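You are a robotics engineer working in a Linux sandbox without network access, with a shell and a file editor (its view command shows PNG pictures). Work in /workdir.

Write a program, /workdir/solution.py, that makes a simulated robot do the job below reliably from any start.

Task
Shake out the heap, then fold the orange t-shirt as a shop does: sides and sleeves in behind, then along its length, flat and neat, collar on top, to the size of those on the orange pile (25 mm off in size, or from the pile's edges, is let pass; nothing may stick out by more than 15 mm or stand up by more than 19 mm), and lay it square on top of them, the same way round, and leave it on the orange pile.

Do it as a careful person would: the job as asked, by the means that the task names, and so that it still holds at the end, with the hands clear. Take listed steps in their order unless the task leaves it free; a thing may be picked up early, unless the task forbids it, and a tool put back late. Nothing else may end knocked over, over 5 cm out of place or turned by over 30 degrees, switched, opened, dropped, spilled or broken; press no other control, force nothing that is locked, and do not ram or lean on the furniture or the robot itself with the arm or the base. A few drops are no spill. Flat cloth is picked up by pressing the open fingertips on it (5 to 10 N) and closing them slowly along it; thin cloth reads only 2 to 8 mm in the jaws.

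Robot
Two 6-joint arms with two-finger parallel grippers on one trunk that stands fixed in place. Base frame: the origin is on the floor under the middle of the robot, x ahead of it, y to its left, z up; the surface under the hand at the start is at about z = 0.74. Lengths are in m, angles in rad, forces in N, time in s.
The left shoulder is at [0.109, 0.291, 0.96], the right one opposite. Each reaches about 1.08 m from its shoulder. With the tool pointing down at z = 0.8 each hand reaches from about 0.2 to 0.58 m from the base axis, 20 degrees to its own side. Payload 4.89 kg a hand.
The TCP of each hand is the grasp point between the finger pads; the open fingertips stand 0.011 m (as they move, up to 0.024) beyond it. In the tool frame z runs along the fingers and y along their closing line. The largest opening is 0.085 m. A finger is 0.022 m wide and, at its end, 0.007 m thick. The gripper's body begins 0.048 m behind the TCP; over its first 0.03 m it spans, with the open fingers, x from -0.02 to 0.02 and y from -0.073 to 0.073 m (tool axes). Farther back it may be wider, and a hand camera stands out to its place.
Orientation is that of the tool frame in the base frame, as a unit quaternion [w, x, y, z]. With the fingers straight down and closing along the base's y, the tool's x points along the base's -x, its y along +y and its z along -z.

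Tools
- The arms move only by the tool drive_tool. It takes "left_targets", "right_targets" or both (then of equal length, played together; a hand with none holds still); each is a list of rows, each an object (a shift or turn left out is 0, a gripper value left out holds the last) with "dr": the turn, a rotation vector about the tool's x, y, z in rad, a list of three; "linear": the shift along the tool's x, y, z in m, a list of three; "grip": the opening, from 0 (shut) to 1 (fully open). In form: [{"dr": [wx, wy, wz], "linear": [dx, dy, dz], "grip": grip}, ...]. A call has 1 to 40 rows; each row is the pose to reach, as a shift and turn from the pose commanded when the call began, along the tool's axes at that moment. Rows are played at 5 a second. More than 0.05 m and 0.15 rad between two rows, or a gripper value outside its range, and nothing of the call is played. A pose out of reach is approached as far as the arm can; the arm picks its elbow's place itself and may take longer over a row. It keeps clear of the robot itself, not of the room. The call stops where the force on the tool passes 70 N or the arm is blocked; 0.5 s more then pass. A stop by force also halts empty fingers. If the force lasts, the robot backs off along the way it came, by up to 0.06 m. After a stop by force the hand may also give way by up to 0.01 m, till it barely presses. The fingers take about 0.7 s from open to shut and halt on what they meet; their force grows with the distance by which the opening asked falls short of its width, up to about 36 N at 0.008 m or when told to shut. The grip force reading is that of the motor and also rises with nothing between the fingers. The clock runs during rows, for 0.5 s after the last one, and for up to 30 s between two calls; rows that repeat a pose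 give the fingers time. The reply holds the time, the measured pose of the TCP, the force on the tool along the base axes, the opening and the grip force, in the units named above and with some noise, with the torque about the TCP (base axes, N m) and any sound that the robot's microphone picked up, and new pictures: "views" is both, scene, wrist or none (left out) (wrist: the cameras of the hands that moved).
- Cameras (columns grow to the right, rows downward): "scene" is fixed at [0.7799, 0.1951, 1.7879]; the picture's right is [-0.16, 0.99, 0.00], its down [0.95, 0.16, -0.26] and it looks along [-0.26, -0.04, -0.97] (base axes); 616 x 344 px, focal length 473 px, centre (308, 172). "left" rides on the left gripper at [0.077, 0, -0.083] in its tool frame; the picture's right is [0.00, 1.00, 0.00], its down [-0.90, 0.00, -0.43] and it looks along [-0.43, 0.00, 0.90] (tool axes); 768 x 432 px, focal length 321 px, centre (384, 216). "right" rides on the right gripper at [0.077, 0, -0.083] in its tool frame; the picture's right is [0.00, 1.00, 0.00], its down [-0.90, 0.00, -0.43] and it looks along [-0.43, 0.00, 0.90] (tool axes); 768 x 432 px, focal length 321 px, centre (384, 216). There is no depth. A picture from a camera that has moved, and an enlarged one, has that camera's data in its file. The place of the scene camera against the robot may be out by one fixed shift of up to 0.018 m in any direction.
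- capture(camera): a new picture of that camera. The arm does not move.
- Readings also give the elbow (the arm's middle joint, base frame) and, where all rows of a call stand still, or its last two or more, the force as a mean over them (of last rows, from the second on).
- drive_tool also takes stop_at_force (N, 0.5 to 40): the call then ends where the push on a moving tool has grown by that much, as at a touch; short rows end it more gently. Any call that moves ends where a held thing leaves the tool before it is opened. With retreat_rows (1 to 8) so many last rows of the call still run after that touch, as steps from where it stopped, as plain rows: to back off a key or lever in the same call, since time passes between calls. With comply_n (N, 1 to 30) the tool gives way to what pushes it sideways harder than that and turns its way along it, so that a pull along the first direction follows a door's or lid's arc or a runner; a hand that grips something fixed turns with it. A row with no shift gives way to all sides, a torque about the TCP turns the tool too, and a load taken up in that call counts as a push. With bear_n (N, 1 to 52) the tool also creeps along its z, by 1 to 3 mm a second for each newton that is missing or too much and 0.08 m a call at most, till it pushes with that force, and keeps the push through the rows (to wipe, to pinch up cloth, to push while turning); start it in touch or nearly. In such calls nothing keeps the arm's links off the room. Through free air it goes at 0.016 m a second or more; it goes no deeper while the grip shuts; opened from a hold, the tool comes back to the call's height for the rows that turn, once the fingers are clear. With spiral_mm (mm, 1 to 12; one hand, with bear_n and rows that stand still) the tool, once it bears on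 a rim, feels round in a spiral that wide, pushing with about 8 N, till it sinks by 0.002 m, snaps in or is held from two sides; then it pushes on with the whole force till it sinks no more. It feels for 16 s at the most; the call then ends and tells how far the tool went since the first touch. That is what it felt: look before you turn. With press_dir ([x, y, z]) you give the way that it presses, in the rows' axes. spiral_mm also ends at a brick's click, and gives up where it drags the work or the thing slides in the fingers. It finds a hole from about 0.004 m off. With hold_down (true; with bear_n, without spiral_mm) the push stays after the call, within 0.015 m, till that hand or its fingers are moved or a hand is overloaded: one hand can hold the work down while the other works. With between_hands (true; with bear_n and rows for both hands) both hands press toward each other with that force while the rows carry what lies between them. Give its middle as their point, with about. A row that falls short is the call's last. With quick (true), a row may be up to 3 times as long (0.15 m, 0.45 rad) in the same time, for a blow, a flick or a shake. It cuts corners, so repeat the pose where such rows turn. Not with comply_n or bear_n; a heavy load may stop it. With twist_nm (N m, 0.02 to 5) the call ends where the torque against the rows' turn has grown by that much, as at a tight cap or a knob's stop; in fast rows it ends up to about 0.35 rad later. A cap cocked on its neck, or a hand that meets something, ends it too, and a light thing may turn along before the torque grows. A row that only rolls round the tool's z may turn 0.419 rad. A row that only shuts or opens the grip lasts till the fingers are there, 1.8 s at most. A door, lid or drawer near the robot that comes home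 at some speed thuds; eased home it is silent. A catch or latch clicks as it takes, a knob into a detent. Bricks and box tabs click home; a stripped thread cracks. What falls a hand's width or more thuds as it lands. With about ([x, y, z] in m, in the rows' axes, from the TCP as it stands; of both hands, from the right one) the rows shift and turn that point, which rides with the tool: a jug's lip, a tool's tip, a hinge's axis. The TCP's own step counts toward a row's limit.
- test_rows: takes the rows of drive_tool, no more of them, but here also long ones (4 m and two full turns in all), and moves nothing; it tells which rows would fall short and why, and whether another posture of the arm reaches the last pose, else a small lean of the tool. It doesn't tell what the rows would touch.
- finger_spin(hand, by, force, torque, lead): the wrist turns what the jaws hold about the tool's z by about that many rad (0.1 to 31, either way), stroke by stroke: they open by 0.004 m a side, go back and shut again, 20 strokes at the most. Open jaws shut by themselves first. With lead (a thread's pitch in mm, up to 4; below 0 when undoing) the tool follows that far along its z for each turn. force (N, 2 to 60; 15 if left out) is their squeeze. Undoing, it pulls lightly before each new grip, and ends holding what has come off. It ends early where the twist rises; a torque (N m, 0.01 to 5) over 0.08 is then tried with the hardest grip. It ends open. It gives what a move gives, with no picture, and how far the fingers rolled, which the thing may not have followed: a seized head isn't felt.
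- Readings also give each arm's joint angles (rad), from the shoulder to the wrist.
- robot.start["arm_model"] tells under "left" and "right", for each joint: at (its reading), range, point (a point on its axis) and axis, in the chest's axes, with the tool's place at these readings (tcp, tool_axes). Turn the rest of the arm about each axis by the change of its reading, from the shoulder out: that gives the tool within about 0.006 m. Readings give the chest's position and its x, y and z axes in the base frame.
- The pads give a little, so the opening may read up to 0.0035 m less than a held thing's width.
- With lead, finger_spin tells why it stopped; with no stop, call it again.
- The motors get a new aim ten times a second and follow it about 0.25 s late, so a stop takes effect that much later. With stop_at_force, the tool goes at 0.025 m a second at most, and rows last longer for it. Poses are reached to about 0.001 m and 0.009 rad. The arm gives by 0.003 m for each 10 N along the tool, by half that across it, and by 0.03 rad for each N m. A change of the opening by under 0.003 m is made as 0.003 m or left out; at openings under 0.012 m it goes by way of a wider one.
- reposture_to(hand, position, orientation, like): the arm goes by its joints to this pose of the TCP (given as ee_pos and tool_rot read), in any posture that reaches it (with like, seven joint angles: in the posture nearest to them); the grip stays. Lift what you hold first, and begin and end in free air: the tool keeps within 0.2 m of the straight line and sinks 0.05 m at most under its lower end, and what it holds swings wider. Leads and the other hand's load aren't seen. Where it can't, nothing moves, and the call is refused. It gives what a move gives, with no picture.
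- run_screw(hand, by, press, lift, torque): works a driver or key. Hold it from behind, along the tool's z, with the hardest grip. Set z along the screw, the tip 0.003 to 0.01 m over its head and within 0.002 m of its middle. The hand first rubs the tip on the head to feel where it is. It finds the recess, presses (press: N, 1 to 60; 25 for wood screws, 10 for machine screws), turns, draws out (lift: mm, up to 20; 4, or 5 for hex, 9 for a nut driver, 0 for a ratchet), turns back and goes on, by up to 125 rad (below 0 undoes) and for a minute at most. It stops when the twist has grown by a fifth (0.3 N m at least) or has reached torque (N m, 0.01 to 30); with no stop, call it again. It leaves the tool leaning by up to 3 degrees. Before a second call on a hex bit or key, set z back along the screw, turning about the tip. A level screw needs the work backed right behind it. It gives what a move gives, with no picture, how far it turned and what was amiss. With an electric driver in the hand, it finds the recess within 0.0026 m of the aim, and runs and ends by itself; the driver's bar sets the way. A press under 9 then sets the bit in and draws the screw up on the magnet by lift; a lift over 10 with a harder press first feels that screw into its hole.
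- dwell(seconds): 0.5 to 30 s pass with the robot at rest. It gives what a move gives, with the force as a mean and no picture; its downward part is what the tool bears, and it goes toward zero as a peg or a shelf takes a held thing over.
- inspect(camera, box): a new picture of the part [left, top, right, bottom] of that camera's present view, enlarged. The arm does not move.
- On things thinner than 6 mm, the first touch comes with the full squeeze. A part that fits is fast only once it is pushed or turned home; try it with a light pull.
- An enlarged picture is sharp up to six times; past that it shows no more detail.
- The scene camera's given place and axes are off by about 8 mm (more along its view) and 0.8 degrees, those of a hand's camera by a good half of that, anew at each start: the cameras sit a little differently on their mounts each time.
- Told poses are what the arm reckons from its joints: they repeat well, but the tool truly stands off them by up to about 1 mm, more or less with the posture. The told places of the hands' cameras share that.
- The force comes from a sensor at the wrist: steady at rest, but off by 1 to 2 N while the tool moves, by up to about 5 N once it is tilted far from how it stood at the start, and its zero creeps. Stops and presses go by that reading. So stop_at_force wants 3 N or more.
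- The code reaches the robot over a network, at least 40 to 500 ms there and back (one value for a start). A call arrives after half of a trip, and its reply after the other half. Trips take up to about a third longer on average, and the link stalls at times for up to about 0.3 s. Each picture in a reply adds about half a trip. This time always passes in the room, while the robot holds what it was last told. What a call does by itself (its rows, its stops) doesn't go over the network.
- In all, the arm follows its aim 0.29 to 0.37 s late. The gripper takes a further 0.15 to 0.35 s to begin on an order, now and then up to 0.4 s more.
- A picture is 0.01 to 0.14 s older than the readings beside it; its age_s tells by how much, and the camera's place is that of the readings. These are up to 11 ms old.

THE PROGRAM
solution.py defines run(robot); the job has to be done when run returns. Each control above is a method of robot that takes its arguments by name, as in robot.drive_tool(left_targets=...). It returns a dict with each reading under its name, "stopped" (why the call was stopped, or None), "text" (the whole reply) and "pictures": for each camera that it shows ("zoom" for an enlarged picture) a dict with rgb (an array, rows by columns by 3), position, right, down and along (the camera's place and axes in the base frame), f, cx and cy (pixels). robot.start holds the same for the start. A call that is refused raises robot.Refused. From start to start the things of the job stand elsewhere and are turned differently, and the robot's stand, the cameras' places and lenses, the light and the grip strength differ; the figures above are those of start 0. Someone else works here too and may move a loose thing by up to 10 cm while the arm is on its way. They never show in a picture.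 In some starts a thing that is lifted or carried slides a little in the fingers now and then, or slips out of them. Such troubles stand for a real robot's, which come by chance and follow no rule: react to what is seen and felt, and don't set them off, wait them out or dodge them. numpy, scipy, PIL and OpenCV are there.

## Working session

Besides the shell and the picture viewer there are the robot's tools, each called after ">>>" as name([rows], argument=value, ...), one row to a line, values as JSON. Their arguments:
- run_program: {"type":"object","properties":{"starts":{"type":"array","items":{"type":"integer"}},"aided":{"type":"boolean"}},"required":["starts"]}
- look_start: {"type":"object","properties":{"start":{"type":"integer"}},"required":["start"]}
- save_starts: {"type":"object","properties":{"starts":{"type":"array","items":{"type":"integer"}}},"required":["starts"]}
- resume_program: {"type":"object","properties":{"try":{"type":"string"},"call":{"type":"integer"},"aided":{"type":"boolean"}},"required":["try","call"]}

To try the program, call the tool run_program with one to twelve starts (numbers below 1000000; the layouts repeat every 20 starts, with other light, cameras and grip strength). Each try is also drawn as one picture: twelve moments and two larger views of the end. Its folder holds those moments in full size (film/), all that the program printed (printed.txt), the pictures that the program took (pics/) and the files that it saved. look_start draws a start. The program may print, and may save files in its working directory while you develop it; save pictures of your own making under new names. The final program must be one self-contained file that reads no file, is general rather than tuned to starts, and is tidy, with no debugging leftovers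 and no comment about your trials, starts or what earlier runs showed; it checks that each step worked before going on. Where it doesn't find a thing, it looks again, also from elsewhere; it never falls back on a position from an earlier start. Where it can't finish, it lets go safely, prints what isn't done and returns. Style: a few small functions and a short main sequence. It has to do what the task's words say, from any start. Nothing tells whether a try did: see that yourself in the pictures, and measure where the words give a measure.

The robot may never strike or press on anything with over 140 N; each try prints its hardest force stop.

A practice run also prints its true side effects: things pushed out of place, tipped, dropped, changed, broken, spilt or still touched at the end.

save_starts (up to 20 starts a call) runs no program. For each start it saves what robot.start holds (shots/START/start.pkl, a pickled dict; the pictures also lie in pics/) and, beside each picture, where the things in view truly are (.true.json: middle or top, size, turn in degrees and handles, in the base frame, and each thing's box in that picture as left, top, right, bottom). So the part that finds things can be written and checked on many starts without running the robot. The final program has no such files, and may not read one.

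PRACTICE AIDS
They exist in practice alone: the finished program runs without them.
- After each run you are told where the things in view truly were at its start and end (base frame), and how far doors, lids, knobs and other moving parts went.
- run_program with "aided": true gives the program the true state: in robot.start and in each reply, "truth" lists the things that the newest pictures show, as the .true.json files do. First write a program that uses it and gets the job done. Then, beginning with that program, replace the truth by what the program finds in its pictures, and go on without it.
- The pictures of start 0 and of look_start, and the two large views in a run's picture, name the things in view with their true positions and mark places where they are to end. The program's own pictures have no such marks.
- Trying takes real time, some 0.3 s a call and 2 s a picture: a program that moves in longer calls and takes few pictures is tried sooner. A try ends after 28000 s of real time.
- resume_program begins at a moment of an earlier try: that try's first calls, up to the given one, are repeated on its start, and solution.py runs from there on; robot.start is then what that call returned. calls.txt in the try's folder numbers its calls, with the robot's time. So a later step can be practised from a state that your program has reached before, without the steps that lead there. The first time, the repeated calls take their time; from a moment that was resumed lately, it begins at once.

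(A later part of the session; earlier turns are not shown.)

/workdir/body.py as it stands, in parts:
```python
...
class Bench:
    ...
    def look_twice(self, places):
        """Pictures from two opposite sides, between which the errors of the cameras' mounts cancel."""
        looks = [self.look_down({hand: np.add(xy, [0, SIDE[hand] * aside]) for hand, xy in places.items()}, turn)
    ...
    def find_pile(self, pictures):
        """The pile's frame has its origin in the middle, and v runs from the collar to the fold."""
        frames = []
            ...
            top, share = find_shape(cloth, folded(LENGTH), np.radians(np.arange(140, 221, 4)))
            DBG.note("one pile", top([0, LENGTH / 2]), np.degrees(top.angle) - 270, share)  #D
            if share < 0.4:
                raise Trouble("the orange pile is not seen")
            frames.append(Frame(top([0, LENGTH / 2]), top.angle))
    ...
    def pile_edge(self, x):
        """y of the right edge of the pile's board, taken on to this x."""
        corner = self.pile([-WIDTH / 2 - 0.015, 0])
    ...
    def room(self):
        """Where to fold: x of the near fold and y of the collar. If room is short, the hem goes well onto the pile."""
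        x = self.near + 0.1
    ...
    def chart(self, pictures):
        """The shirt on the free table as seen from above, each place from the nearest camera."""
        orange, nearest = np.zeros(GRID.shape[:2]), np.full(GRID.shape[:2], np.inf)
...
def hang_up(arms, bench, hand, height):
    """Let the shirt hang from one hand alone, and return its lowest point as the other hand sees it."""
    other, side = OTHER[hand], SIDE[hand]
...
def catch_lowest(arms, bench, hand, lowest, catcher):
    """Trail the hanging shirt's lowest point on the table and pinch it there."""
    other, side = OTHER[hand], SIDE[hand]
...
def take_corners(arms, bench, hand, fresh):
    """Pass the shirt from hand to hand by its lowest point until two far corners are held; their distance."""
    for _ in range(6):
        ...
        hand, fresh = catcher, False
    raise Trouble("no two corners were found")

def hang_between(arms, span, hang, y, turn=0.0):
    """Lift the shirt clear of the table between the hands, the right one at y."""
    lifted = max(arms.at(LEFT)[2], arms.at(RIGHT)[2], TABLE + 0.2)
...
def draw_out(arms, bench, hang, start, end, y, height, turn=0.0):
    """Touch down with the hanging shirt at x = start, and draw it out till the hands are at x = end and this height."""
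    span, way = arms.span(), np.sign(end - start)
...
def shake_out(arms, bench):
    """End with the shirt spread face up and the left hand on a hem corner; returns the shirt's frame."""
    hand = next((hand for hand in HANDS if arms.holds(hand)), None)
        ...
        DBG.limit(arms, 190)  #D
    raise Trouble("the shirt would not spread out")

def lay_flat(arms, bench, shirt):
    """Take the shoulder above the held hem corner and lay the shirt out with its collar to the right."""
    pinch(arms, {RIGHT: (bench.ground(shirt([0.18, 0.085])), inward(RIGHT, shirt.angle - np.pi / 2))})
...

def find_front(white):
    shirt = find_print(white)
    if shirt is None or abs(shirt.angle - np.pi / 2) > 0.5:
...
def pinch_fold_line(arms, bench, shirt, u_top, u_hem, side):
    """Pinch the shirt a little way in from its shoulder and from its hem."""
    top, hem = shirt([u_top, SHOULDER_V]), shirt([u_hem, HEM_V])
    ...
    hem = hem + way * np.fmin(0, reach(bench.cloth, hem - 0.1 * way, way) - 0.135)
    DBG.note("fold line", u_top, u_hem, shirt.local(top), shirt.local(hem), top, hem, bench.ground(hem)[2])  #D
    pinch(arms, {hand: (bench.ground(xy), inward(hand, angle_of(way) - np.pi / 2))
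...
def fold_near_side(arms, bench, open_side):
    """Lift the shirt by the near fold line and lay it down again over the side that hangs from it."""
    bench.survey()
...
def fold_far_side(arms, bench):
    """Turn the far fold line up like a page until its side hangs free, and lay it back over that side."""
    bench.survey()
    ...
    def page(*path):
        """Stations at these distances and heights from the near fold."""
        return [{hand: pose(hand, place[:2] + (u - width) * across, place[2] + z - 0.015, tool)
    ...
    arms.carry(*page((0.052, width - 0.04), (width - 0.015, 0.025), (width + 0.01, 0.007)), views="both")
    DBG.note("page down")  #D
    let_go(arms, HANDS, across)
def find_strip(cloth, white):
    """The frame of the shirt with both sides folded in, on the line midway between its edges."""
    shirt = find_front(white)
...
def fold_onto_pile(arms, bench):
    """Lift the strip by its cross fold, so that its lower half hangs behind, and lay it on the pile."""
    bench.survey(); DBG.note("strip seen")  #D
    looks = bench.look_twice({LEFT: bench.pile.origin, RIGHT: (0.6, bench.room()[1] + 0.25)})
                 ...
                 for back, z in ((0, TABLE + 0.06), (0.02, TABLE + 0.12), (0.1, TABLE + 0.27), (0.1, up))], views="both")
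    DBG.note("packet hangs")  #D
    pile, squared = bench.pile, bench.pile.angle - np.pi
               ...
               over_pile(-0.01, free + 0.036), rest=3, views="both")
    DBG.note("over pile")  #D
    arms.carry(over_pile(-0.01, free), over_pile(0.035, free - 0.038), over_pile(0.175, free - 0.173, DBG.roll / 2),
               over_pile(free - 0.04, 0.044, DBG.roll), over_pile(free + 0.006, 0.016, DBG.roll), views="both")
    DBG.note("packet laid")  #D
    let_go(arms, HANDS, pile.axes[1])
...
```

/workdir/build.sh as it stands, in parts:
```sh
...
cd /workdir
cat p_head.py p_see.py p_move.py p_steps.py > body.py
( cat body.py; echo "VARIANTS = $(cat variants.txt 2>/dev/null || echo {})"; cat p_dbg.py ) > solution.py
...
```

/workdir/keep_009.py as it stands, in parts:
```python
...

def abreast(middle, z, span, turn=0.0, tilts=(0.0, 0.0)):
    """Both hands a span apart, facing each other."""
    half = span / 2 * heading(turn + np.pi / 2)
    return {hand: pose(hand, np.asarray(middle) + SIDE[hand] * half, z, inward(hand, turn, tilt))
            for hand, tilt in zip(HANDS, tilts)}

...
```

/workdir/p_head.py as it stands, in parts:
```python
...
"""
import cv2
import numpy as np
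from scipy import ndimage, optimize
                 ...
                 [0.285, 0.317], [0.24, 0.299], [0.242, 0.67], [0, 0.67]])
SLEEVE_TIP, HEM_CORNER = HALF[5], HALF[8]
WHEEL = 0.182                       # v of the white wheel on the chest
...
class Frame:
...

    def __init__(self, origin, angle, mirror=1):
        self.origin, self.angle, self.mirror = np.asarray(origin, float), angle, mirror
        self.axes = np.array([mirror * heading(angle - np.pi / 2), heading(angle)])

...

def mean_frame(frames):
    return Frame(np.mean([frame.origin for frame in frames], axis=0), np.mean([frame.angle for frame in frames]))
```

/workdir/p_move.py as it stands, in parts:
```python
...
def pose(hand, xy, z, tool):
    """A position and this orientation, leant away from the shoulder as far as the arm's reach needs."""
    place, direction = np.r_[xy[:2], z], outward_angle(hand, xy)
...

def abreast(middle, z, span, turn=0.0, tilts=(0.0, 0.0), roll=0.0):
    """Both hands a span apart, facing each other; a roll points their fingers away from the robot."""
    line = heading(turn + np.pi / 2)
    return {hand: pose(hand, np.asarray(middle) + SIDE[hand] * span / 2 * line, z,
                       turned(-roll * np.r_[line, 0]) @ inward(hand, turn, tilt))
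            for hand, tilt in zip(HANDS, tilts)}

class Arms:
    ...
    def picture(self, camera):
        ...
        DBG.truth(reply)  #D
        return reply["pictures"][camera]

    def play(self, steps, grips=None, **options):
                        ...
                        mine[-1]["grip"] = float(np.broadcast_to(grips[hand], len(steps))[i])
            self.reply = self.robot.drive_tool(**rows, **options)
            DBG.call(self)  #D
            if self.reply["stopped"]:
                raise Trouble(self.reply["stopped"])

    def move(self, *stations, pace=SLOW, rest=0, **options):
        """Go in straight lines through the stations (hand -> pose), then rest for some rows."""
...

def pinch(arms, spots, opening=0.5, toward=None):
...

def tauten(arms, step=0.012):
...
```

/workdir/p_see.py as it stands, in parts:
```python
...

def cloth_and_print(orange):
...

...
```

View /workdir/v/a.png

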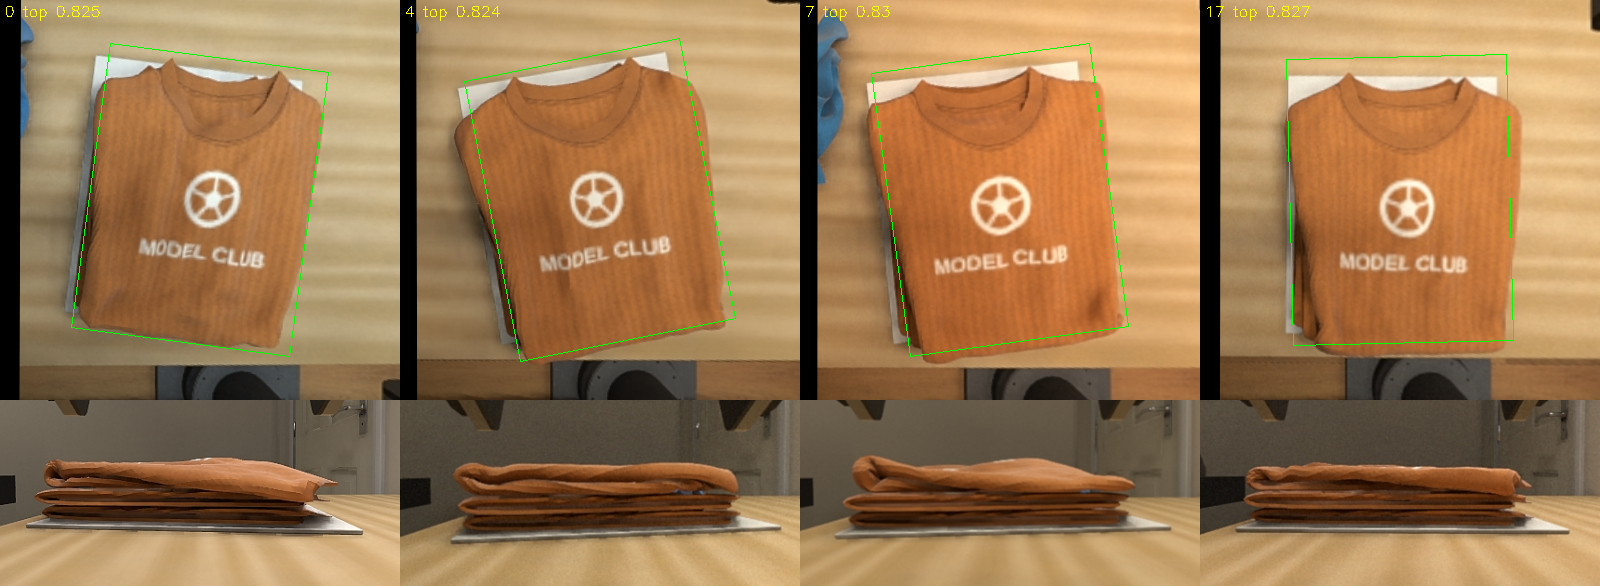

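```bash
cd /workdir && cp p_steps.py old_steps_013.py && cp p_move.py old_move_013.py && cp p_see.py old_see_013.py && cp p_head.py old_head_013.py && python - <<'E'
import re
def sub(f,a,b):
    s=open(f).read(); assert s.count(a)==1,(f,a,s.count(a)); open(f,'w').write(s.replace(a,b))
# head
sub('p_head.py','import cv2\n','from contextlib import suppress\n\nimport cv2\n')
sub('p_head.py','SLEEVE_TIP, HEM_CORNER = HALF[5], HALF[8]','HEM_CORNER = HALF[8]')
sub('p_head.py','''    def __init__(self, origin, angle, mirror=1):
        self.origin, self.angle, self.mirror = np.asarray(origin, float), angle, mirror
        self.axes = np.array([mirror * heading(angle - np.pi / 2), heading(angle)])''','''    def __init__(self, origin, angle):
        self.origin, self.angle = np.asarray(origin, float), angle
        self.axes = np.array([heading(angle - np.pi / 2), heading(angle)])''')
sub('p_head.py','''def mean_frame(frames):
    return Frame(np.mean([frame.origin for frame in frames], axis=0), np.mean([frame.angle for frame in frames]))''','''def mean_frame(frames):
    return Frame(np.mean([frame.origin for frame in frames], axis=0), angle_of(sum(frame.axes[1] for frame in frames)))''')
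# see
sub('p_see.py','def find_shape(cloth, shape, angles, mirrors=(1,)):','def find_shape(cloth, shape, angles):')
sub('p_see.py','for frame in (Frame([0, 0], angle, mirror) for angle in angles for mirror in mirrors):','for frame in (Frame([0, 0], angle) for angle in angles):')
sub('p_see.py','frame.angle + 4 * step[2], frame.mirror)','frame.angle + 4 * step[2])')
sub('p_see.py','trial.angle, trial.mirror)','trial.angle)')
sub('p_see.py','''def cloth_and_print(orange):''','''def tip_of(mask, way):
    """A spot just inside the end of the cloth that lies farthest this way."""
    points = GRID[largest(mask)]
    tip = points[points @ way > (points @ way).max() - 0.004].mean(0)
    return points[np.linalg.norm(points - tip, axis=1) < 0.045].mean(0)


def cloth_and_print(orange):''')
sub('p_see.py','''def folded(length):
    """The outline of a shirt with both sides folded in, down to this v."""
    half = np.vstack([HALF[:4], [[WIDTH / 2, 0.04], [WIDTH / 2, length], [0, length]]])
    return outline(half, mirrored(half))''','''def folded_outline():
    """The outline of a folded shirt about its middle."""
    half = np.vstack([HALF[:4], [[WIDTH / 2, 0.04], [WIDTH / 2, LENGTH], [0, LENGTH]]]) - [0, LENGTH / 2]
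    return outline(half, mirrored(half))''')
sub('p_see.py','''def side_line(cloth, frame, side, first, last):
    """u of the cloth's edge on this side, as a straight function of v."""
    vs = np.arange(first, last, 0.02)''','''def side_line(cloth, frame, side, first=0.08):
    """u of the cloth's edge on this side, as a straight function of v."""
    vs = np.arange(first, 0.59, 0.02)''')
sub('p_see.py','''    return np.poly1d(np.polyfit(vs[seen], us[seen], 1))''','''    line = np.poly1d(np.polyfit(vs[seen], us[seen], 1))
    if np.nanmax(np.abs(us - line(vs))) > 0.025:
        raise Trouble("the shirt's side is not straight")
    return line''')
sub('p_see.py','''def find_print(white):
    """The shirt's frame from the wheel and the line of text on its chest; None if they don't show."""''','''def find_front(white):
    """The shirt's frame from the wheel and the line of text on its chest."""''')
sub('p_see.py','''    if depth.max() < 0.018:
        return None
''','''    if depth.max() < 0.018:
        raise Trouble("the shirt does not lie face up")
''')
sub('p_see.py','''    if len(text) < 80:
        return None
''','''    if len(text) < 80:
        raise Trouble("the shirt's chest does not lie flat")
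''')
# move
sub('p_move.py','''def abreast(middle, z, span, turn=0.0, tilts=(0.0, 0.0), roll=0.0):
    """Both hands a span apart, facing each other; a roll points their fingers away from the robot."""
    line = heading(turn + np.pi / 2)
    return {hand: pose(hand, np.asarray(middle) + SIDE[hand] * span / 2 * line, z,
                       turned(-roll * np.r_[line, 0]) @ inward(hand, turn, tilt))
            for hand, tilt in zip(HANDS, tilts)}''','''def abreast(middle, z, span, turn=0.0, tilts=(0.0, 0.0)):
    """Both hands a span apart, facing each other."""
    half = span / 2 * heading(turn + np.pi / 2)
    return {hand: pose(hand, middle + SIDE[hand] * half, z, inward(hand, turn, tilt))
            for hand, tilt in zip(HANDS, tilts)}''')
sub('p_move.py','''            self.reply = self.robot.drive_tool(**rows, **options)
''','''            try:
                self.reply = self.robot.drive_tool(**rows, **options)
            except self.robot.Refused as refusal:
                self.reply = self.robot.dwell(seconds=0.5)
                raise Trouble(refusal)
''')
s=open('p_move.py').read()
a=s.index('def pinch('); b=s.index('def tauten(')
s=s[:a]+'''def pinch(arms, spots, opening=0.5, thickness=0.0035, toward=None):
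    """Pinch up a ridge this thick at the spots (hand -> point, tool). The finger on the given side stays put.

    The wider the fingers start, the more layers they gather; the shirt's front alone is too little.
    """
    shut = np.r_[np.zeros(7), np.linspace(0, 1, 8)[1:], 1, 1]
    for _ in range(3):
        advance = 0.013 * opening ** 2      # of the fingertips, as they shut
        above = {hand: pose(hand, point, point[2] + 0.037 - advance, tool) for hand, (point, tool) in spots.items()}
        arms.move({hand: (place + [0, 0, 0.06], tool) for hand, (place, tool) in above.items()},
                  pace=FREE, grips=dict.fromkeys(spots, opening), rest=1)
        arms.move(above)
        slide = {hand: arms.tool(hand)[:, 1] * RIDGE * opening for hand in spots}
        slide = {hand: way * (0.5 if toward is None else np.sign(way[:2] @ toward)) for hand, way in slide.items()}
        rises = 0.6 * advance * (1 - (1 - np.r_[0, shut[:-1]]) ** 2)
        arms.play([{hand: (arms.at(hand) + share * slide[hand] + [0, 0, rise], arms.tool(hand)) for hand in spots}
                   for share, rise in zip(shut, rises)], dict.fromkeys(spots, opening * (1 - shut)), bear_n=7)
        with suppress(Trouble):             # a miss shows in the fingers
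            arms.move(*[arms.shifted(spots, [0, 0, z]) for z in (0.001, 0.002, 0.003, 0.006, 0.015)],
                      views="wrist",  #D
                      grips=dict.fromkeys(spots, 0), rest=1)
        DBG.note("pinched", {hand: round(1000 * arms.thickness(hand), 1) for hand in spots})  #D
        spots = {hand: spot for hand, spot in spots.items() if arms.thickness(hand) < thickness}
        opening = min(1, opening + 0.15)
        if not spots:
            return
    if not all(map(arms.holds, spots)):
        raise Trouble("the cloth could not be pinched up")


'''+s[b:]
s+='''

def put_down(arms, hand, xy):
    """Lower what this hand holds onto the table and let go, with the other hand out of the way."""
    other = OTHER[hand]
    arms.move({hand: (np.r_[xy, TABLE + 0.12], aim(outward_angle(hand, xy), 0.3)),
               other: (np.r_[xy[0], SIDE[other] * 0.4 - 0.12, 1.15], inward(other))}, pace=BRISK)
    let_go(arms, [hand])


def single_hold(arms):
    """The one hand that keeps hold of the shirt, if any."""
    if all(map(arms.holds, HANDS)):
        let_go(arms, [LEFT])
    return next((hand for hand in HANDS if arms.holds(hand)), None)
'''
open('p_move.py','w').write(s)
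E
cat > p_steps.py <<'E'


# ---------------------------------------------------------------- the work place

class Bench:
    """What the hands' cameras know of the table, the pile and the shirt."""

    def __init__(self, arms):
        self.arms, self.stacked = arms, False
        pictures = self.look_down({LEFT: (0.6, 0.42), RIGHT: (0.62, -0.48)})
        self.table = {hand: table_colour(picture) for hand, picture in pictures.items()}
        seen = colours(pictures[RIGHT], level(TABLE))
        wood = (np.abs(seen - self.table[RIGHT]) < [0.1, 0.15, 0.5]).all(-1)
        x, y = GRID[:, 0, 0], GRID[0, :, 1]
        self.near = x[np.argmax(wood[:, (y > -0.48) & (y < -0.3)].mean(1) > 0.5)]
        self.right = y[np.argmax(wood[(x > 0.45) & (x < 0.95)].mean(0) > 0.5)]
        self.pile = self.find_pile()
        DBG.note("bench", self.near, self.right)  #D

    def look_down(self, places, turn=0.0):
        self.arms.move({hand: (np.r_[xy, 1.25], inward(hand, SIDE[hand] * turn)) for hand, xy in places.items()},
                       pace=FREE, grips=dict.fromkeys(places, 1), rest=2, views="wrist")
        DBG.note("looked")  #D
        return {hand: self.arms.reply["pictures"].get(hand) or self.arms.picture(hand) for hand in places}

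    def look_twice(self, places):
        """Pictures from two opposite sides, between which the errors of the cameras' mounts cancel."""
        looks = [self.look_down({hand: np.add(xy, [0, SIDE[hand] * aside]) for hand, xy in places.items()}, turn)
                 for aside, turn in ((0.08, 0), (-0.08, np.pi - 0.05))]
        self.arms.move({hand: (np.r_[xy, 1.25], inward(hand)) for hand, xy in places.items()}, pace=FREE)
        return {hand: [look[hand] for look in looks] for hand in places}

    def pile_in(self, pictures):
        """The pile's frame has its origin in the middle, and v runs from the collar to the fold."""
        frames = []
        for picture in pictures:
            cloth, _ = cloth_and_print(orangeness(colours(picture, level(PILE_TOP - 0.005)), self.table[LEFT]))
            frame, share = find_shape(cloth, folded_outline(), np.radians(np.arange(140, 221, 4)))
            DBG.note("one pile", frame.origin, np.degrees(frame.angle) - 270, share)  #D
            if share < 0.4:
                raise Trouble("the orange pile is not seen")
            frames.append(frame)
        DBG.note("pile", mean_frame(frames).origin, np.degrees(mean_frame(frames).angle) % 360 - 270)  #D
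        return mean_frame(frames)

    def find_pile(self):
        for place in ((0.6, 0.4), (0.62, 0.2), (0.7, 0.55)):
            with suppress(Trouble):
                rough = self.pile_in(self.look_down({LEFT: place}).values())
                return self.pile_in(self.look_twice({LEFT: rough.origin})[LEFT])
        raise Trouble("the orange pile is not seen")

    def follow_pile(self, pictures):
        """Take the pile's new place if it has been moved; the first was measured with less cloth beside it."""
        try:
            now = self.pile_in(pictures)
        except Trouble:
            now = self.find_pile()
        if np.linalg.norm(now([0, -0.15]) - self.pile([0, -0.15])) > 0.02 or \
                np.linalg.norm(now([0, 0.15]) - self.pile([0, 0.15])) > 0.02:
            DBG.note("pile moved")  #D
            self.pile = now

    def pile_edge(self, x):
        """y of the right edge of the pile's board, taken on to this x."""
        corner = self.pile([-WIDTH / 2 - 0.015, 0])
        return corner[1] + (x - corner[0]) * np.tan(self.pile.angle)

    def on_pile(self, xy, margin):
        return (np.abs(self.pile.local(xy)) < [WIDTH / 2 + margin, LENGTH / 2 + margin]).all(-1)

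    def ground(self, xy):
        return np.r_[xy, PILE_TOP if self.on_pile(xy, 0.015) else TABLE]

    def room(self):
        """Where to fold: x of the near fold and y of the collar. If room is short, the hem goes well onto the pile."""
        x = self.near + 0.1
        y = min(self.pile_edge(x), self.pile_edge(x + WIDTH)) - HEM_CORNER[1] + 0.003
        if y > self.right - 0.03:
            return x, min(y, self.right + 0.02)
        x = self.pile([0.02 - WIDTH / 2, 0.075 - LENGTH / 2])[0] - WIDTH
        return x, max(self.pile_edge(0.6) - 0.58, self.pile_edge(x + WIDTH) - 0.58, self.right + 0.01)

    def chart(self, pictures):
        """The shirt on the free table as seen from above, each place from the nearest camera."""
        orange, nearest = np.zeros(GRID.shape[:2]), np.full(GRID.shape[:2], np.inf)
        for hand, picture in pictures.items():
            seen = orangeness(colours(picture, level(TABLE + 0.005)), self.table[hand])
            away = np.where(seen != 0, np.linalg.norm(GRID - picture["position"][:2], axis=-1), np.inf)
            orange, nearest = np.where(away < nearest, seen, orange), np.minimum(away, nearest)
        orange[(GRID[..., 0] < self.near + 0.006) | (GRID[..., 1] < self.right + 0.004) | self.on_pile(GRID, 0.025)] = 0
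        DBG.save(orange)  #D
        return cloth_and_print(orange)

    def survey(self):
        """The cloth, and the frame of a shirt that should lie face up with its collar to the right."""
        cloth, white = self.chart(self.look_down({LEFT: (0.62, 0.09), RIGHT: (0.62, -0.46)}))
        shirt = find_front(white)
        DBG.note("front", shirt.origin, np.degrees(shirt.angle))  #D
        if abs(shirt.angle - np.pi / 2) > 0.5:
            raise Trouble("the shirt lies askew")
        return cloth, shirt


# ---------------------------------------------------------------- shaking out

MIDDLE = np.array([0.56, -0.12])    # where the shirt is hung up


def find_heap(bench):
    """A spot in the thick of the shirt, and where the top of a heap that shows there really is."""
    for place in ((0.62, -0.48), (0.62, -0.15), (0.8, -0.35)):
        picture = bench.look_down({LEFT: (0.6, 0.35), RIGHT: place})[RIGHT]
        depth = CELL * ndimage.distance_transform_edt(bench.chart({RIGHT: picture})[0] > 0)
        if depth.max() > 0.02:
            spot = GRID[largest(depth > 0.6 * depth.max())].mean(0)
            if value_at(depth, [spot]) < 0.015:
                spot = GRID[np.unravel_index(depth.argmax(), depth.shape)]
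            return spot, spot + 0.07 * (picture["position"][:2] - spot)
    raise Trouble("the shirt is not seen")


def pick_up(arms, bench):
    """Take the shirt with the right hand: from the pile, by the top of the heap, or pinched where it lies flat."""
    if bench.stacked:
        bench.look_down({LEFT: (0.45, 0.65), RIGHT: MIDDLE})
        pinch(arms, {RIGHT: (bench.ground(bench.pile.origin) + [0, 0, 0.01], inward(RIGHT))})
        bench.stacked = False
        return
    spot, top = find_heap(bench)
    DBG.note("heap", spot, top)  #D
    floor = bench.ground(top)[2]
    arms.move({RIGHT: pose(RIGHT, top, floor + 0.2, aim(0.8))}, pace=FREE, grips={RIGHT: 0.7})
    arms.move({RIGHT: pose(RIGHT, top, floor + 0.07, aim(0.8))}, rest=1)
    arms.move(*[arms.shifted([RIGHT], [0, 0, 0.001 * i]) for i in range(8)], grips={RIGHT: 0})
    DBG.note("grabbed")  #D
    if not arms.holds(RIGHT):
        pinch(arms, {RIGHT: (bench.ground(find_heap(bench)[0]), aim(0.8))})


def hang_up(arms, bench, hand, height):
    """Let the shirt hang from one hand alone, and return its lowest point as the other hand sees it."""
    other, side, outward = OTHER[hand], SIDE[hand], outward_angle(hand, MIDDLE)
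    top = pose(hand, MIDDLE, height, aim(outward, 1.57 if height > 1.5 else 1.05))
    eye = np.r_[0.5, MIDDLE[1] - side * 0.36, 1.02], aim(side * 1.41, 1.08)
    if arms.holds(other):
        aside = np.r_[MIDDLE - [0, side * 0.33], 1.15], aim(side * 1.0, 0.7)
        arms.carry({hand: (np.r_[MIDDLE + [0, side * 0.07], 1.25], aim(outward, 0.8)), other: aside},
                   hands=[hand], pace=BRISK)
        stations = [{other: aside}] * 3
    else:
        stations = [{**arms.shifted([hand], [0, 0, 0.15 if arms.at(hand)[2] < 1.1 else 0]),
                     other: (eye[0] + [0, -side * 0.05, 0.15], inward(other))}]
        if other == LEFT and arms.at(hand)[1] > MIDDLE[1] + 0.1:
            stations.insert(0, {**arms.shifted([hand], [0, 0, 0.15]), other: arms.shifted([other], 0)[other]})
    arms.carry(*stations, {hand: top, other: eye}, hands=[hand], pace=BRISK, grips={other: 1}, rest=3)
    picture = arms.picture(other)
    sideways = np.r_[heading(angle_of(MIDDLE - picture["position"][:2]) + np.pi / 2), 0]
    drop, offset = np.mgrid[0:min(0.75, height - TABLE - 0.05):0.003, -0.22:0.22:0.003]
    points = top[0] + offset[..., None] * sideways - drop[..., None] * [0, 0, 1]
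    seen = colours(picture, points)
    shirt = points[largest((orangeness(seen, bench.table[other]) > 0) & (seen[..., 2] > 2.9))]
    lowest = shirt[shirt[:, 2] < shirt[:, 2].min() + 0.006].mean(0)
    DBG.note("hang", hand, "length", height - lowest[2])  #D
    return lowest


def catch_lowest(arms, bench, hand, lowest, catcher):
    """Trail the hanging shirt's lowest point on the table and pinch it there."""
    other, side = OTHER[hand], SIDE[hand]
    touch = arms.at(hand) - [0, 0, lowest[2] - TABLE]
    tool = aim(outward_angle(hand, MIDDLE), 1.4 if touch[2] > 1.36 else 1.05)
    arms.carry(*[{hand: (touch + [0, side * y, z], tool),
                  other: (np.r_[MIDDLE + [0, side * y2], z2], inward(other, 0, tilt))}
                 for y, z, y2, z2, tilt in ((0, 0.02, -0.2, 0.98, 0.4), (0.12, -0.05, -0.1, 0.96, 0.2),
                                            (0.32, -0.17, 0.02, 0.93, 0))], hands=[hand], views="wrist")
    cloth, _ = bench.chart({other: arms.reply["pictures"][other]})
    spot = tip_of((cloth > 0) & (np.abs(GRID - [lowest[0], MIDDLE[1] + side * 0.03]).max(-1) < 0.17), [0, -side])
    DBG.note("tip", spot)  #D
    if catcher == hand:
        put_down(arms, hand, MIDDLE + [0, side * 0.26])
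    pinch(arms, {catcher: (bench.ground(spot), inward(catcher))})


def take_corners(arms, bench, hand, fresh):
    """Pass the shirt from hand to hand by its lowest point until two far corners are held; their distance."""
    for _ in range(6):
        lowest = hang_up(arms, bench, hand, 1.45 if fresh else 1.66)
        length = arms.at(hand)[2] - lowest[2]
        # Held in its middle, the shirt mostly hangs lowest with a sleeve, which is for the right hand.
        catcher = RIGHT if fresh and length < 0.47 else OTHER[hand]
        catch_lowest(arms, bench, hand, lowest, catcher)
        if length > 0.71:
            return length - 0.045
        hand, fresh = catcher, False
        DBG.limit(arms)  #D
    raise Trouble("no two corners were found")


def hang_between(arms, span, hang, y, turn=0.0):
    """Lift the shirt clear of the table between the hands, the right one at y."""
    lifted = max(arms.at(LEFT)[2], arms.at(RIGHT)[2], TABLE + 0.2)
    middle = [np.clip((arms.at(LEFT)[0] + arms.at(RIGHT)[0]) / 2, 0.5, 0.75), y + span / 2]
    arms.carry({hand: pose(hand, arms.at(hand), lifted, inward(hand, turn)) for hand in HANDS},
               abreast(middle, TABLE + hang + 0.04, span, turn), pace=BRISK)
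    DBG.look(arms, "hanging")  #D


def draw_out(arms, bench, hang, start, end, y, height, turn=0.0):
    """Touch down with the hanging shirt at x = start, and draw it out till the hands are at x = end and this height."""
    span, way = arms.span(), np.sign(end - start)
    last = abreast([end, y + span / 2], TABLE, span, turn)
    floor = {hand: PILE_TOP if bench.on_pile(place[:2], 0.035) else TABLE for hand, (place, _) in last.items()}

    def station(x, z):
        return {hand: pose(hand, place, max(TABLE + z, floor[hand] + min(z, height)), inward(hand, turn))
                for hand, (place, _) in abreast([x, y + span / 2], TABLE, span, turn).items()}

    arms.carry(station(start, hang + 0.04), station(start, hang + 0.01), pace=BRISK)
    slope = min(1, (abs(end - start) - 0.05) / (hang - 0.06))
    arms.carry(*[station(start + way * (0.03 + slope * drop), max(height, hang - 0.02 - drop))
                 for drop in np.linspace(0, hang - 0.08, 4)], station(end, height))
    DBG.look(arms, "laid")  #D


def shake_out(arms, bench):
    """End with the shirt spread face up and the left hand on a hem corner; returns the shirt's frame."""
    hand = single_hold(arms)
    fresh = hand is None
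    if fresh:
        pick_up(arms, bench)
    shoulder = outline(np.vstack([mirrored(HALF[1:3]), HALF[:8], [[0.241, 0.42]]]))
    for _ in range(4):
        span = take_corners(arms, bench, hand or RIGHT, fresh)
        y = min(bench.pile_edge(0.6), 0.15) + 0.02 - span
        hang_between(arms, span, 0.48, y)
        arms.play([arms.shifted(HANDS, [x, 0, 0]) for x in (0.09, 0.09, -0.04, -0.04, 0.09, 0.09, 0, 0)], quick=True)
        tauten(arms, 0.02)
        draw_out(arms, bench, 0.48, bench.near + 0.54, bench.near + 0.03, y, 0.08)
        let_go(arms, [RIGHT])
        cloth, white = bench.chart(bench.look_down({RIGHT: (0.66, -0.38)}))
        shirt, share = find_shape(cloth, shoulder, np.radians(np.arange(110, 151, 4)))
        spread = share > 0.7 and np.linalg.norm(shirt(HEM_CORNER) - arms.at(LEFT)[:2]) < 0.15
        DBG.note("diag", share, np.degrees(shirt.angle), spread, np.sum(white & within(shirt([0, WHEEL]), 0.06)), shirt(HEM_CORNER))  #D
        if spread and np.sum(white & within(shirt([0, WHEEL]), 0.06)) > 100:
            return shirt
        # Begin again from the free sleeve: hung by that one, the shirt shows its other face.
        sleeve = shirt([0.33, 0.203]) if spread else tip_of(cloth > 0, [1, 0])
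        pinch(arms, {RIGHT: (bench.ground(sleeve), aim(0))})
        hand, fresh = RIGHT, False
        DBG.limit(arms)  #D
    raise Trouble("the shirt would not spread out")


def lay_flat(arms, bench, shirt):
    """Take the shoulder above the held hem corner and lay the shirt out with its collar to the right."""
    pinch(arms, {RIGHT: (bench.ground(shirt([0.18, 0.085])), inward(RIGHT, shirt.angle - np.pi / 2))})
    y, turn = bench.room()[1] + 0.085, -0.1
    hang_between(arms, np.clip(arms.span(), 0.52, 0.56), 0.56, y, turn)
    tauten(arms, 0.015)
    draw_out(arms, bench, 0.56, bench.near + 0.02, bench.near + 0.545, y, 0.05, turn)
    let_go(arms, HANDS)


# ---------------------------------------------------------------- folding

SHOULDER_V, HEM_V = 0.07, 0.635         # where the side folds are pinched
STRIP = 0.267                           # between the side folds; the shirt widens a little as it is carried
SIDE_PINCH, CROSS_PINCH = 0.75, 0.9     # openings that gather two layers and four


def pinch_fold_line(arms, bench, cloth, top, hem, side):
    """Pinch the shirt a little way in from its shoulder and from its hem."""
    way = unit(hem - top)
    top = top + way * np.nan_to_num(0.13 - reach(cloth, top + 0.1 * way, -way))
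    top = top + way * max(0, bench.right + 0.022 - top[1])
    hem = hem + way * np.fmin(0, reach(cloth, hem - 0.1 * way, way) - 0.135)
    DBG.note("fold line", top, hem, bench.ground(hem)[2])  #D
    pinch(arms, {hand: (bench.ground(xy), inward(hand, angle_of(way) - np.pi / 2))
                 for hand, xy in ((LEFT, hem), (RIGHT, top))}, SIDE_PINCH, toward=[side, 0])


def fold_near_side(arms, bench):
    """Lift the shirt by the near fold line and lay it down again over the side that hangs from it."""
    cloth, shirt = bench.survey()
    middle = side_line(cloth, shirt, -1, first=0.38)(HEM_V) + HEM_CORNER[0]
    pinch_fold_line(arms, bench, cloth, shirt([-STRIP / 2, SHOULDER_V]), shirt([middle - STRIP / 2, HEM_V]), side=1)
    x, y = bench.room() + np.array([RIDGE * SIDE_PINCH - 0.005, SHOULDER_V])
    hang_between(arms, arms.span(), 0.51, y)
    tauten(arms)
    draw_out(arms, bench, 0.51, x + 0.485, x, y, 0.032)
    let_go(arms, HANDS, [-1, 0])


def fold_far_side(arms, bench):
    """Turn the far fold line up like a page until its side hangs free, and lay it back over that side."""
    cloth, shirt = bench.survey()
    near = side_line(cloth, shirt, -1)
    if abs(near(WHEEL) + STRIP / 2) > 0.035:
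        raise Trouble("the near side is not folded in")
    pinch_fold_line(arms, bench, cloth, *[shirt([near(v) + STRIP, v]) for v in (SHOULDER_V, HEM_V)], side=-1)
    tauten(arms)
    held, width = arms.shifted(HANDS, 0), STRIP - RIDGE * SIDE_PINCH
    across = heading(angle_of(arms.at(LEFT) - arms.at(RIGHT)) - np.pi / 2)

    def page(*path):
        """Stations at these distances and heights from the near fold."""
        return [{hand: pose(hand, place[:2] + (u - width) * across, place[2] + z - 0.015, tool)
                 for hand, (place, tool) in held.items()} for u, z in path]

    arms.carry(*page(*[(width - 0.006) * heading(angle) for angle in (0.2, 0.56, 0.98, 1.36)]), rest=1)
    DBG.look(arms, "page up")  #D
    arms.carry(*page((0.052, width - 0.04), (width - 0.015, 0.025), (width + 0.01, 0.007)))
    DBG.look(arms, "page down")  #D
    let_go(arms, HANDS, across)


def find_strip(cloth, white):
    """The frame of the shirt with both sides folded in, on the line midway between its edges."""
    shirt = find_front(white)
    near, far = (side_line(cloth, shirt, side) for side in (-1, 1))
    collar, end = (shirt([(near(v) + far(v)) / 2, v]) for v in (0, LENGTH))
    DBG.note("strip", (far - near)([0.07, 0.372, 0.635]), collar, end, np.degrees(angle_of(end - collar)))  #D
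    if np.abs((far - near)([SHOULDER_V, LENGTH]) - STRIP).max() > 0.03:
        raise Trouble("the sides are not folded to size")
    return Frame(collar, angle_of(end - collar))


def fold_onto_pile(arms, bench):
    """Lift the strip by its cross fold, so that its lower half hangs behind, and lay it on the pile."""
    looks = bench.look_twice({LEFT: bench.pile.origin, RIGHT: (0.6, bench.room()[1] + 0.25)})
    DBG.note("strip seen")  #D
    strip = mean_frame([find_strip(*bench.chart({RIGHT: picture})) for picture in looks[RIGHT]])
    bench.follow_pile(looks[LEFT])
    fold, turn, tilts = LENGTH + 0.01, strip.angle - np.pi, (0.1, 0.28)
    hands = abreast(strip([0, fold]), TABLE + 0.003, 0.178, turn, tilts)
    arms.move({hand: (place + [0, SIDE[hand] * 0.1, 0.3], tool) for hand, (place, tool) in hands.items()}, pace=FREE)
    pinch(arms, hands, CROSS_PINCH, 0.006, toward=-strip.axes[1])
    free = fold - RIDGE * CROSS_PINCH       # from the fingertips to the collar
    span, up = arms.span() + 0.008, PILE_TOP + free + 0.06
    arms.carry(*[abreast(strip([0, free - back]), z, span, turn, tilts)
                 for back, z in ((0, TABLE + 0.06), (0.02, TABLE + 0.12), (0.1, TABLE + 0.27), (0.1, up))])
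    DBG.look(arms, "packet hangs")  #D
    pile, squared = bench.pile, bench.pile.angle % (2 * np.pi) - np.pi

    def over_pile(v, height):
        """Both hands with their fingertips this far from where the collar belongs, and this high."""
        return abreast(pile([0, v - fold / 2 - 0.002]), PILE_TOP + height + TIP, span, squared, tilts)

    arms.carry(abreast((strip([0, free]) + pile([0, -0.2])) / 2, up, span, (turn + squared) / 2, tilts),
               over_pile(-0.01, free + 0.036), rest=3)
    DBG.look(arms, "over pile")  #D
    arms.carry(over_pile(-0.01, free), over_pile(0.035, free - 0.038), over_pile(0.175, free - 0.173),
               over_pile(free - 0.04, 0.044), over_pile(free + 0.006, 0.016))
    DBG.look(arms, "packet laid")  #D
    bench.stacked = True
    let_go(arms, HANDS, pile.axes[1])


# ---------------------------------------------------------------- checking

def pile_height(arms, bench):
    """z of the pile's highest point, as the right hand sees it from the side."""
    eye, tool = bench.pile([-0.36, 0]), aim(bench.pile.angle - np.pi / 2, 1.1)
    arms.move({RIGHT: (np.r_[eye, 1.0], tool)}, {RIGHT: (np.r_[eye, 0.865], tool)}, pace=FREE, rest=2, views="wrist")
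    DBG.note("final side")  #D
    z, v = np.mgrid[PILE_TOP:PILE_TOP + 0.15:0.001, -0.2:0.2:0.002]
    seen = colours(arms.reply["pictures"][RIGHT], np.dstack([bench.pile(np.dstack([0 * v, v])), z]))
    arms.move({RIGHT: (np.r_[eye - [0, 0.1], 1.15], inward(RIGHT))}, pace=FREE)
    return z[largest((orangeness(seen, bench.table[RIGHT]) > 0) & (seen[..., 2] > 2.9))].max()


def check_pile(arms, bench):
    """The print must lie square in the pile's middle, and nothing may stick out or stand up."""
    pile, fronts, beyond = bench.pile, [], []
    arms.move({RIGHT: (np.r_[pile([-0.45, 0]), 1.15], inward(RIGHT))}, pace=FREE, grips={RIGHT: 1})
    for picture in bench.look_twice({LEFT: pile.origin})[LEFT]:
        cloth, white = cloth_and_print(orangeness(colours(picture, level(PILE_TOP + 0.022)), bench.table[LEFT]))
        fronts.append(find_front(white & bench.on_pile(GRID, 0)))
        beyond.append([reach(cloth, pile(point - 0.04 * normal), normal @ pile.axes) - 0.04
                       for point, normal in zip(*folded_outline())])
    DBG.note("final")  #D
    front, height = mean_frame(fronts), pile_height(arms, bench)
    DBG.note("check", 1000 * pile.local(front([0, LENGTH / 2])), np.degrees(np.arcsin(front.axes[1] @ pile.axes[0])), np.int32(1000 * np.sort(np.nan_to_num(np.mean(beyond, axis=0)))[-4:]), height)  #D
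    if np.abs(pile.local(front([0, LENGTH / 2]))).max() > 0.028 or front.axes[1] @ pile.axes[1] < np.cos(0.12):
        raise Trouble("the shirt does not lie square on the pile")
    if np.sum(np.mean(beyond, axis=0) > 0.024) > 2:
        raise Trouble("the shirt sticks out over the pile's edge")
    if height > PILE_TOP + 0.055:
        raise Trouble("the shirt does not lie flat")


def stand_clear(arms):
    """Put down what is still held, and raise the open hands."""
    with suppress(Trouble):
        hand = single_hold(arms)
        if hand:
            put_down(arms, hand, MIDDLE)
    with suppress(Trouble):
        arms.move({hand: (np.r_[0.55, SIDE[hand] * 0.35, 1.25], inward(hand)) for hand in HANDS},
                  pace=FREE, grips=dict.fromkeys(HANDS, 1))


ATTEMPTS, PATIENCE = 5, 600             # no new attempt is begun after so many seconds


def run(robot):
    arms, bench = Arms(robot), None
    DBG.begin(robot)  #D
    for _ in range(ATTEMPTS):
        try:
            bench = bench or Bench(arms)
            shirt = shake_out(arms, bench)
            DBG.spread(arms)  #D
            lay_flat(arms, bench, shirt)
            DBG.flat(arms, bench)  #D
            fold_near_side(arms, bench)
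            fold_far_side(arms, bench)
            fold_onto_pile(arms, bench)
            check_pile(arms, bench)
            DBG.finish(arms, bench)  #D
            print("The shirt lies folded on the orange pile.")
            return
        except Trouble as trouble:
            print("Trouble:", trouble)
            DBG.note("TROUBLE", repr(trouble))  #D
            if arms.reply["t"] > PATIENCE:
                break
    stand_clear(arms)
    print("Not done: the shirt does not lie neatly folded on the orange pile.")
E
cat mock2.py; sed -n 1,80p kin.py
```

```text
import pickle, numpy as np, json, copy, inspect, cv2, os, sys
from kin import *
from clear import clearance
import solution as P
from solution import Frame, HALF, mirrored, heading, angle_of
RES=.002; ORG=np.array([0.,-1.])
def px(p): return np.int32(np.round((np.asarray(p)-ORG)/RES))[...,::-1]
ORANGE=(185,105,55)
class Mock:
    class Refused(Exception): pass
    def __init__(s,n,lengths,classes):
        s.start=pickle.load(open(f'shots/{n}/start.pkl','rb')); T=json.load(open(f'shots/{n}/pics/000_scene.true.json'))['things']
        s.pile=Frame(T[0]['top'][:2],np.radians(T[0]['yaw']+270)); s.lengths=list(lengths); s.classes=list(classes)
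        s.st={k:v for k,v in copy.deepcopy(s.start).items() if k!='pictures'}; s.q={h:np.array(s.start[h+'_joint angles'])[J] for h in K}; s.n=0; s.rel={}; s.minc=(9,)
    def shirt(s,im,F,poly,logo=True):
        cv2.fillPoly(im,[px(F(poly))],ORANGE)
        if logo:
            cv2.circle(im,tuple(map(int,px(F([0,.182])))),17,(240,235,220),4); cv2.line(im,tuple(map(int,px(F([-.085,.26])))),tuple(map(int,px(F([.085,.26])))),(240,235,220),7)
    def pics(s):
        st=[f.function for f in inspect.stack()]; pos={h:np.array(s.st[h+'_ee_pos']) for h in K}
        im=np.zeros((700,1000,3),np.uint8); im[:]=(110,70,40); im[175:575,234:845]=(205,168,105)
        top=np.zeros_like(im); box=np.array([[1,-1],[1,1],[-1,1],[-1,-1]])*[.143,.186]; cv2.fillPoly(top,[px(s.pile(box))],ORANGE)
        full=np.vstack([HALF,mirrored(HALF)]); hang=None
        if 'hang_up' in st: 
            if 'picture' in st: hang=(max(pos.values(),key=lambda p:p[2]),s.lengths.pop(0))
        elif 'catch_lowest' in st:
            h=max(pos,key=lambda h:pos[h][2]+.1*(s.st[h+'_finger_gap']<.02)); sg=P.SIDE[h]
            cv2.fillPoly(im,[px([[.55,-.12+sg*.02],[.62,-.12+sg*.2],[.48,-.12+sg*.2]])],ORANGE)
        elif 'shake_out' in st and 'survey' in st:
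            right,up=s.classes.pop(0); L,R=pos['left'][:2],s.rel['right'][:2]; away=L[0]>.7
            hem,tip=(L,R) if right else (R,L); m=(1 if right else -1)*(-1 if away else 1)
            a=np.array([-.35,.2]); b=np.array([.23,.65]); F0=Frame([0,0],0,m); ang=angle_of(hem-tip)-angle_of(F0(b-a)); F0=Frame([0,0],ang,m)
            F=Frame((hem+tip)/2-F0((a+b)/2),ang,m); s.shirt(im,F,np.vstack([HALF[:9],mirrored(HALF[:6])]),up)
        elif 'fold_near_side' in st:
            L,R=s.rel['left'][:2],s.rel['right'][:2]; m=1 if L[0]>.7 else -1; ang=angle_of(L-R)+m*.12; F=Frame(R-Frame([0,0],ang)([m*.18,.08]),ang)
            poly=full.copy(); poly[:,0]=m*np.minimum(m*poly[:,0],.18+.09*poly[:,1]); s.shirt(im,F,poly)
        elif 'fold_far_side' in st or 'fold_onto_pile' in st:
            m=-1 if 'fold_far_side' in st else 1; L,R=s.rel['left'][:2],s.rel['right'][:2]; ang=angle_of(L-R); F=Frame(R-Frame([0,0],ang)([m*.12,.068]),ang)
            poly=full.copy(); poly[:,0]=np.clip(poly[:,0],-.138,.138 if m>0 else 1); s.shirt(im,F,poly)
        elif 'check_pile' in st:
            c=(s.rel['left']+s.rel['right'])[:2]/2; F=Frame(c-s.pile.axes[1]*.35,s.pile.angle); poly=np.clip(full,[-.14,0],[.14,.372]); s.shirt(top,F,poly)
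        else: cv2.circle(im,tuple(map(int,px([.61,-.11]))),50,ORANGE,-1)
        out={}
        for h in K:
            p,R,_,_=K[h].fk(s.q[h]); c=dict(position=p+R@[.077,0,-.083],right=R[:,1],down=R@unit([-.9,0,-.43]),along=R@unit([-.43,0,.9]),f=321.,cx=384.,cy=216.)
            v,u=np.mgrid[:432,:768]+.5; d=c['along']+((u-384)/321)[...,None]*c['right']+((v-216)/321)[...,None]*c['down']
            rgb=np.full((432,768,3),130,np.uint8)
            for z,tex in ((.74,im),(.785,top)):
                t=(z-c['position'][2])/np.minimum(d[...,2],-1e-6); xy=np.float32((c['position'][:2]+t[...,None]*d[...,:2]-ORG)/RES).clip(-9,3000)
                w=cv2.remap(tex,xy[...,1],xy[...,0],cv2.INTER_NEAREST); k=w.any(-1); rgb[k]=w[k]
            if hang:
                import geo; q=hang[0]+np.array([[0,0,-hang[1]],[.05,0,-hang[1]+.1],[.05,0,-.2],[-.05,0,-.2],[-.05,0,-hang[1]+.1]])
                if ((q-c['position'])@c['along']>.05).all(): cv2.fillPoly(rgb,[np.int32(geo.project(c,q))],ORANGE)
            out[h]=dict(c,rgb=rgb)
        return out
    def capture(s,camera): return {'pictures':s.pics()}
    def drive_tool(s,views='none',quick=False,**kw):
        s.n+=1; fn='>'.join(f.function for f in inspect.stack()[1:-2][::-1] if f.function not in('run','play','move','carry','<module>','go'))
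        rows={h:kw[h+'_targets'] for h in K if h+'_targets' in kw}; n=len(next(iter(rows.values()))); assert n<=40
        base={h:K[h].fk(s.q[h])[:2] for h in rows}; last={h:(np.zeros(3),Rot.identity()) for h in rows}; worst=dict.fromkeys(rows,0); dq=dict.fromkeys(rows,0); cl=(9,)
        for i in range(n):
            for h in rows:
                r=rows[h][i]; l=np.array(r['linear']); d=Rot.from_rotvec(r['dr']); m=3 if quick else 1; p0,R0=base[h]
                assert np.linalg.norm(l-last[h][0])<=.05*m and (last[h][1].inv()*d).magnitude()<=.15*m,(fn,h,l-last[h][0],(last[h][1].inv()*d).magnitude())
                last[h]=l,d; q,e=K[h].ik(p0+R0@l,R0@d.as_matrix(),s.q[h]); worst[h]=max(worst[h],e); dq[h]=max(dq[h],np.abs(q-s.q[h]).max()); s.q[h]=q
                if 'grip' in r:
                    assert 0<=r['grip']<=1
                    if r['grip']>.1 and s.st[h+'_finger_gap']<.01: s.rel[h]=np.array(s.st[h+'_ee_pos'])
                    s.st[h+'_finger_gap']=max(.003,.085*r['grip']); s.st[h+'_finger_force']=30
            cl=min(cl,clearance(s.q['left'],s.q['right']))
        for h in rows:
            p,R,_,_=K[h].fk(s.q[h]); s.st[h+'_ee_pos']=np.round(p,4).tolist(); x,y,z,w=Rot.from_matrix(R).as_quat(); s.st[h+'_tool_rot']=[w,x,y,z]
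            if worst[h]>.002 or dq[h]>.6: print('  call',s.n,fn,h,'short %.3f dq %.2f'%(worst[h],dq[h]),np.round(p,2),np.round(s.q[h],2))
        if cl[0]<.035: print('  call',s.n,fn,'clearance',cl)
        s.pull=getattr(s,'pull',0)+1 if 'tauten' in fn else 0; w=unit(np.subtract(s.st['left_ee_pos'],s.st['right_ee_pos'])); s.st['left_mean force']=-w*s.pull; s.st['right_mean force']=w*s.pull
        s.st['t']+=n*.2+.8; return dict(copy.deepcopy(s.st),pictures=s.pics() if views!='none' else {})
def go(n,lengths,classes):
    if os.path.exists('log.txt'): os.remove('log.txt')
    m=Mock(n,lengths,classes); P.run(m); print(n,'t',round(m.st['t']),'calls',m.n)
    if os.path.exists('log.txt'): print(''.join(l for l in open('log.txt') if l.startswith(('# TROUB','# final','# pile')+(('# diag','# front','# fold','# near','# strip','# bench') if '-v' in sys.argv else ()))))
if __name__=='__main__':
    go(27,[.42,.74],[(1,1)]); go(39,[.6,.72,.74],[(0,0),(1,1)]); go(22,[.52,.6,.7,.74],[(1,0),(1,1)]); go(35,[.42,.74],[(1,1)]); go(18,[.42,.74],[(1,1)])
import numpy as np, pickle
from scipy.spatial.transform import Rotation as Rot
from lib0 import frame, down, unit
S=pickle.load(open('/workdir/shots/0/start.pkl','rb'))
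J=[0,1,3,4,5,6]
def rod(a,t):
    K=np.array([[0,-a[2],a[1]],[a[2],0,-a[0]],[-a[1],a[0],0]]); return np.eye(3)+np.sin(t)*K+(1-np.cos(t))*K@K
class Kin:
    def __init__(s,h):
        m=S['arm_model'][h]; c=np.array([0,0,.96])
        s.at=np.array(m['at'])[J]; s.rng=np.array(m['range'])[J]; s.pt=np.array(m['point'])[J]+c; s.ax=np.array([unit(a) for a in np.array(m['axis'])[J]])
        s.tcp=np.array(m['tcp'])+c; s.R=np.array(m['tool_axes']).T
    def fk(s,q):
        R=np.eye(3); t=np.zeros(3); P=[];A=[]
        for i in range(6):
            P.append(R@s.pt[i]+t); A.append(R@s.ax[i]); r=rod(s.ax[i],q[i]-s.at[i])
            t=R@(s.pt[i]-r@s.pt[i])+t; R=R@r
        return R@s.tcp+t,R@s.R,np.array(P),np.array(A)
    def ik(s,p,R,q,n=40):
        q=np.array(q,float)
        for _ in range(n):
            p0,R0,P,A=s.fk(q); e=np.r_[p-p0,0.3*Rot.from_matrix(R@R0.T).as_rotvec()]
            if np.linalg.norm(e)<2e-4: break
            Jm=np.vstack([np.cross(A,p0-P).T,0.3*A.T]); d=Jm.T@np.linalg.solve(Jm@Jm.T+1e-4*np.eye(6),e)
            q=np.clip(q+d*min(1,0.3/np.abs(d).max()),s.rng[:,0],s.rng[:,1])
        return q,np.linalg.norm(e)
    def path(s,ways,q=None,verbose=True):
        q=s.at if q is None else q
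        p0,R0,_,_=s.fk(q); ok=True
        for p,R in ways:
            p=np.array(p,float); rv=Rot.from_matrix(R0.T@R).as_rotvec(); n=int(max(np.linalg.norm(p-p0)/.045,np.linalg.norm(rv)/.13))+1; worst=0; dq=0
            for i in range(1,n+1):
                q1,e=s.ik(p0+(p-p0)*i/n,R0@Rot.from_rotvec(rv*i/n).as_matrix(),q); worst=max(worst,e); dq=max(dq,np.abs(q1-q).max()); q=q1
            if verbose: print(np.round(p,2),'rows',n,'err %.3f dq %.2f'%(worst,dq),'q',np.round(q,2),'wrist',np.round(s.fk(q)[2][3:],2).tolist())
            ok&=worst<2e-3; p0,R0=p,R
        return q,ok
K={h:Kin(h) for h in ('left','right')}
```

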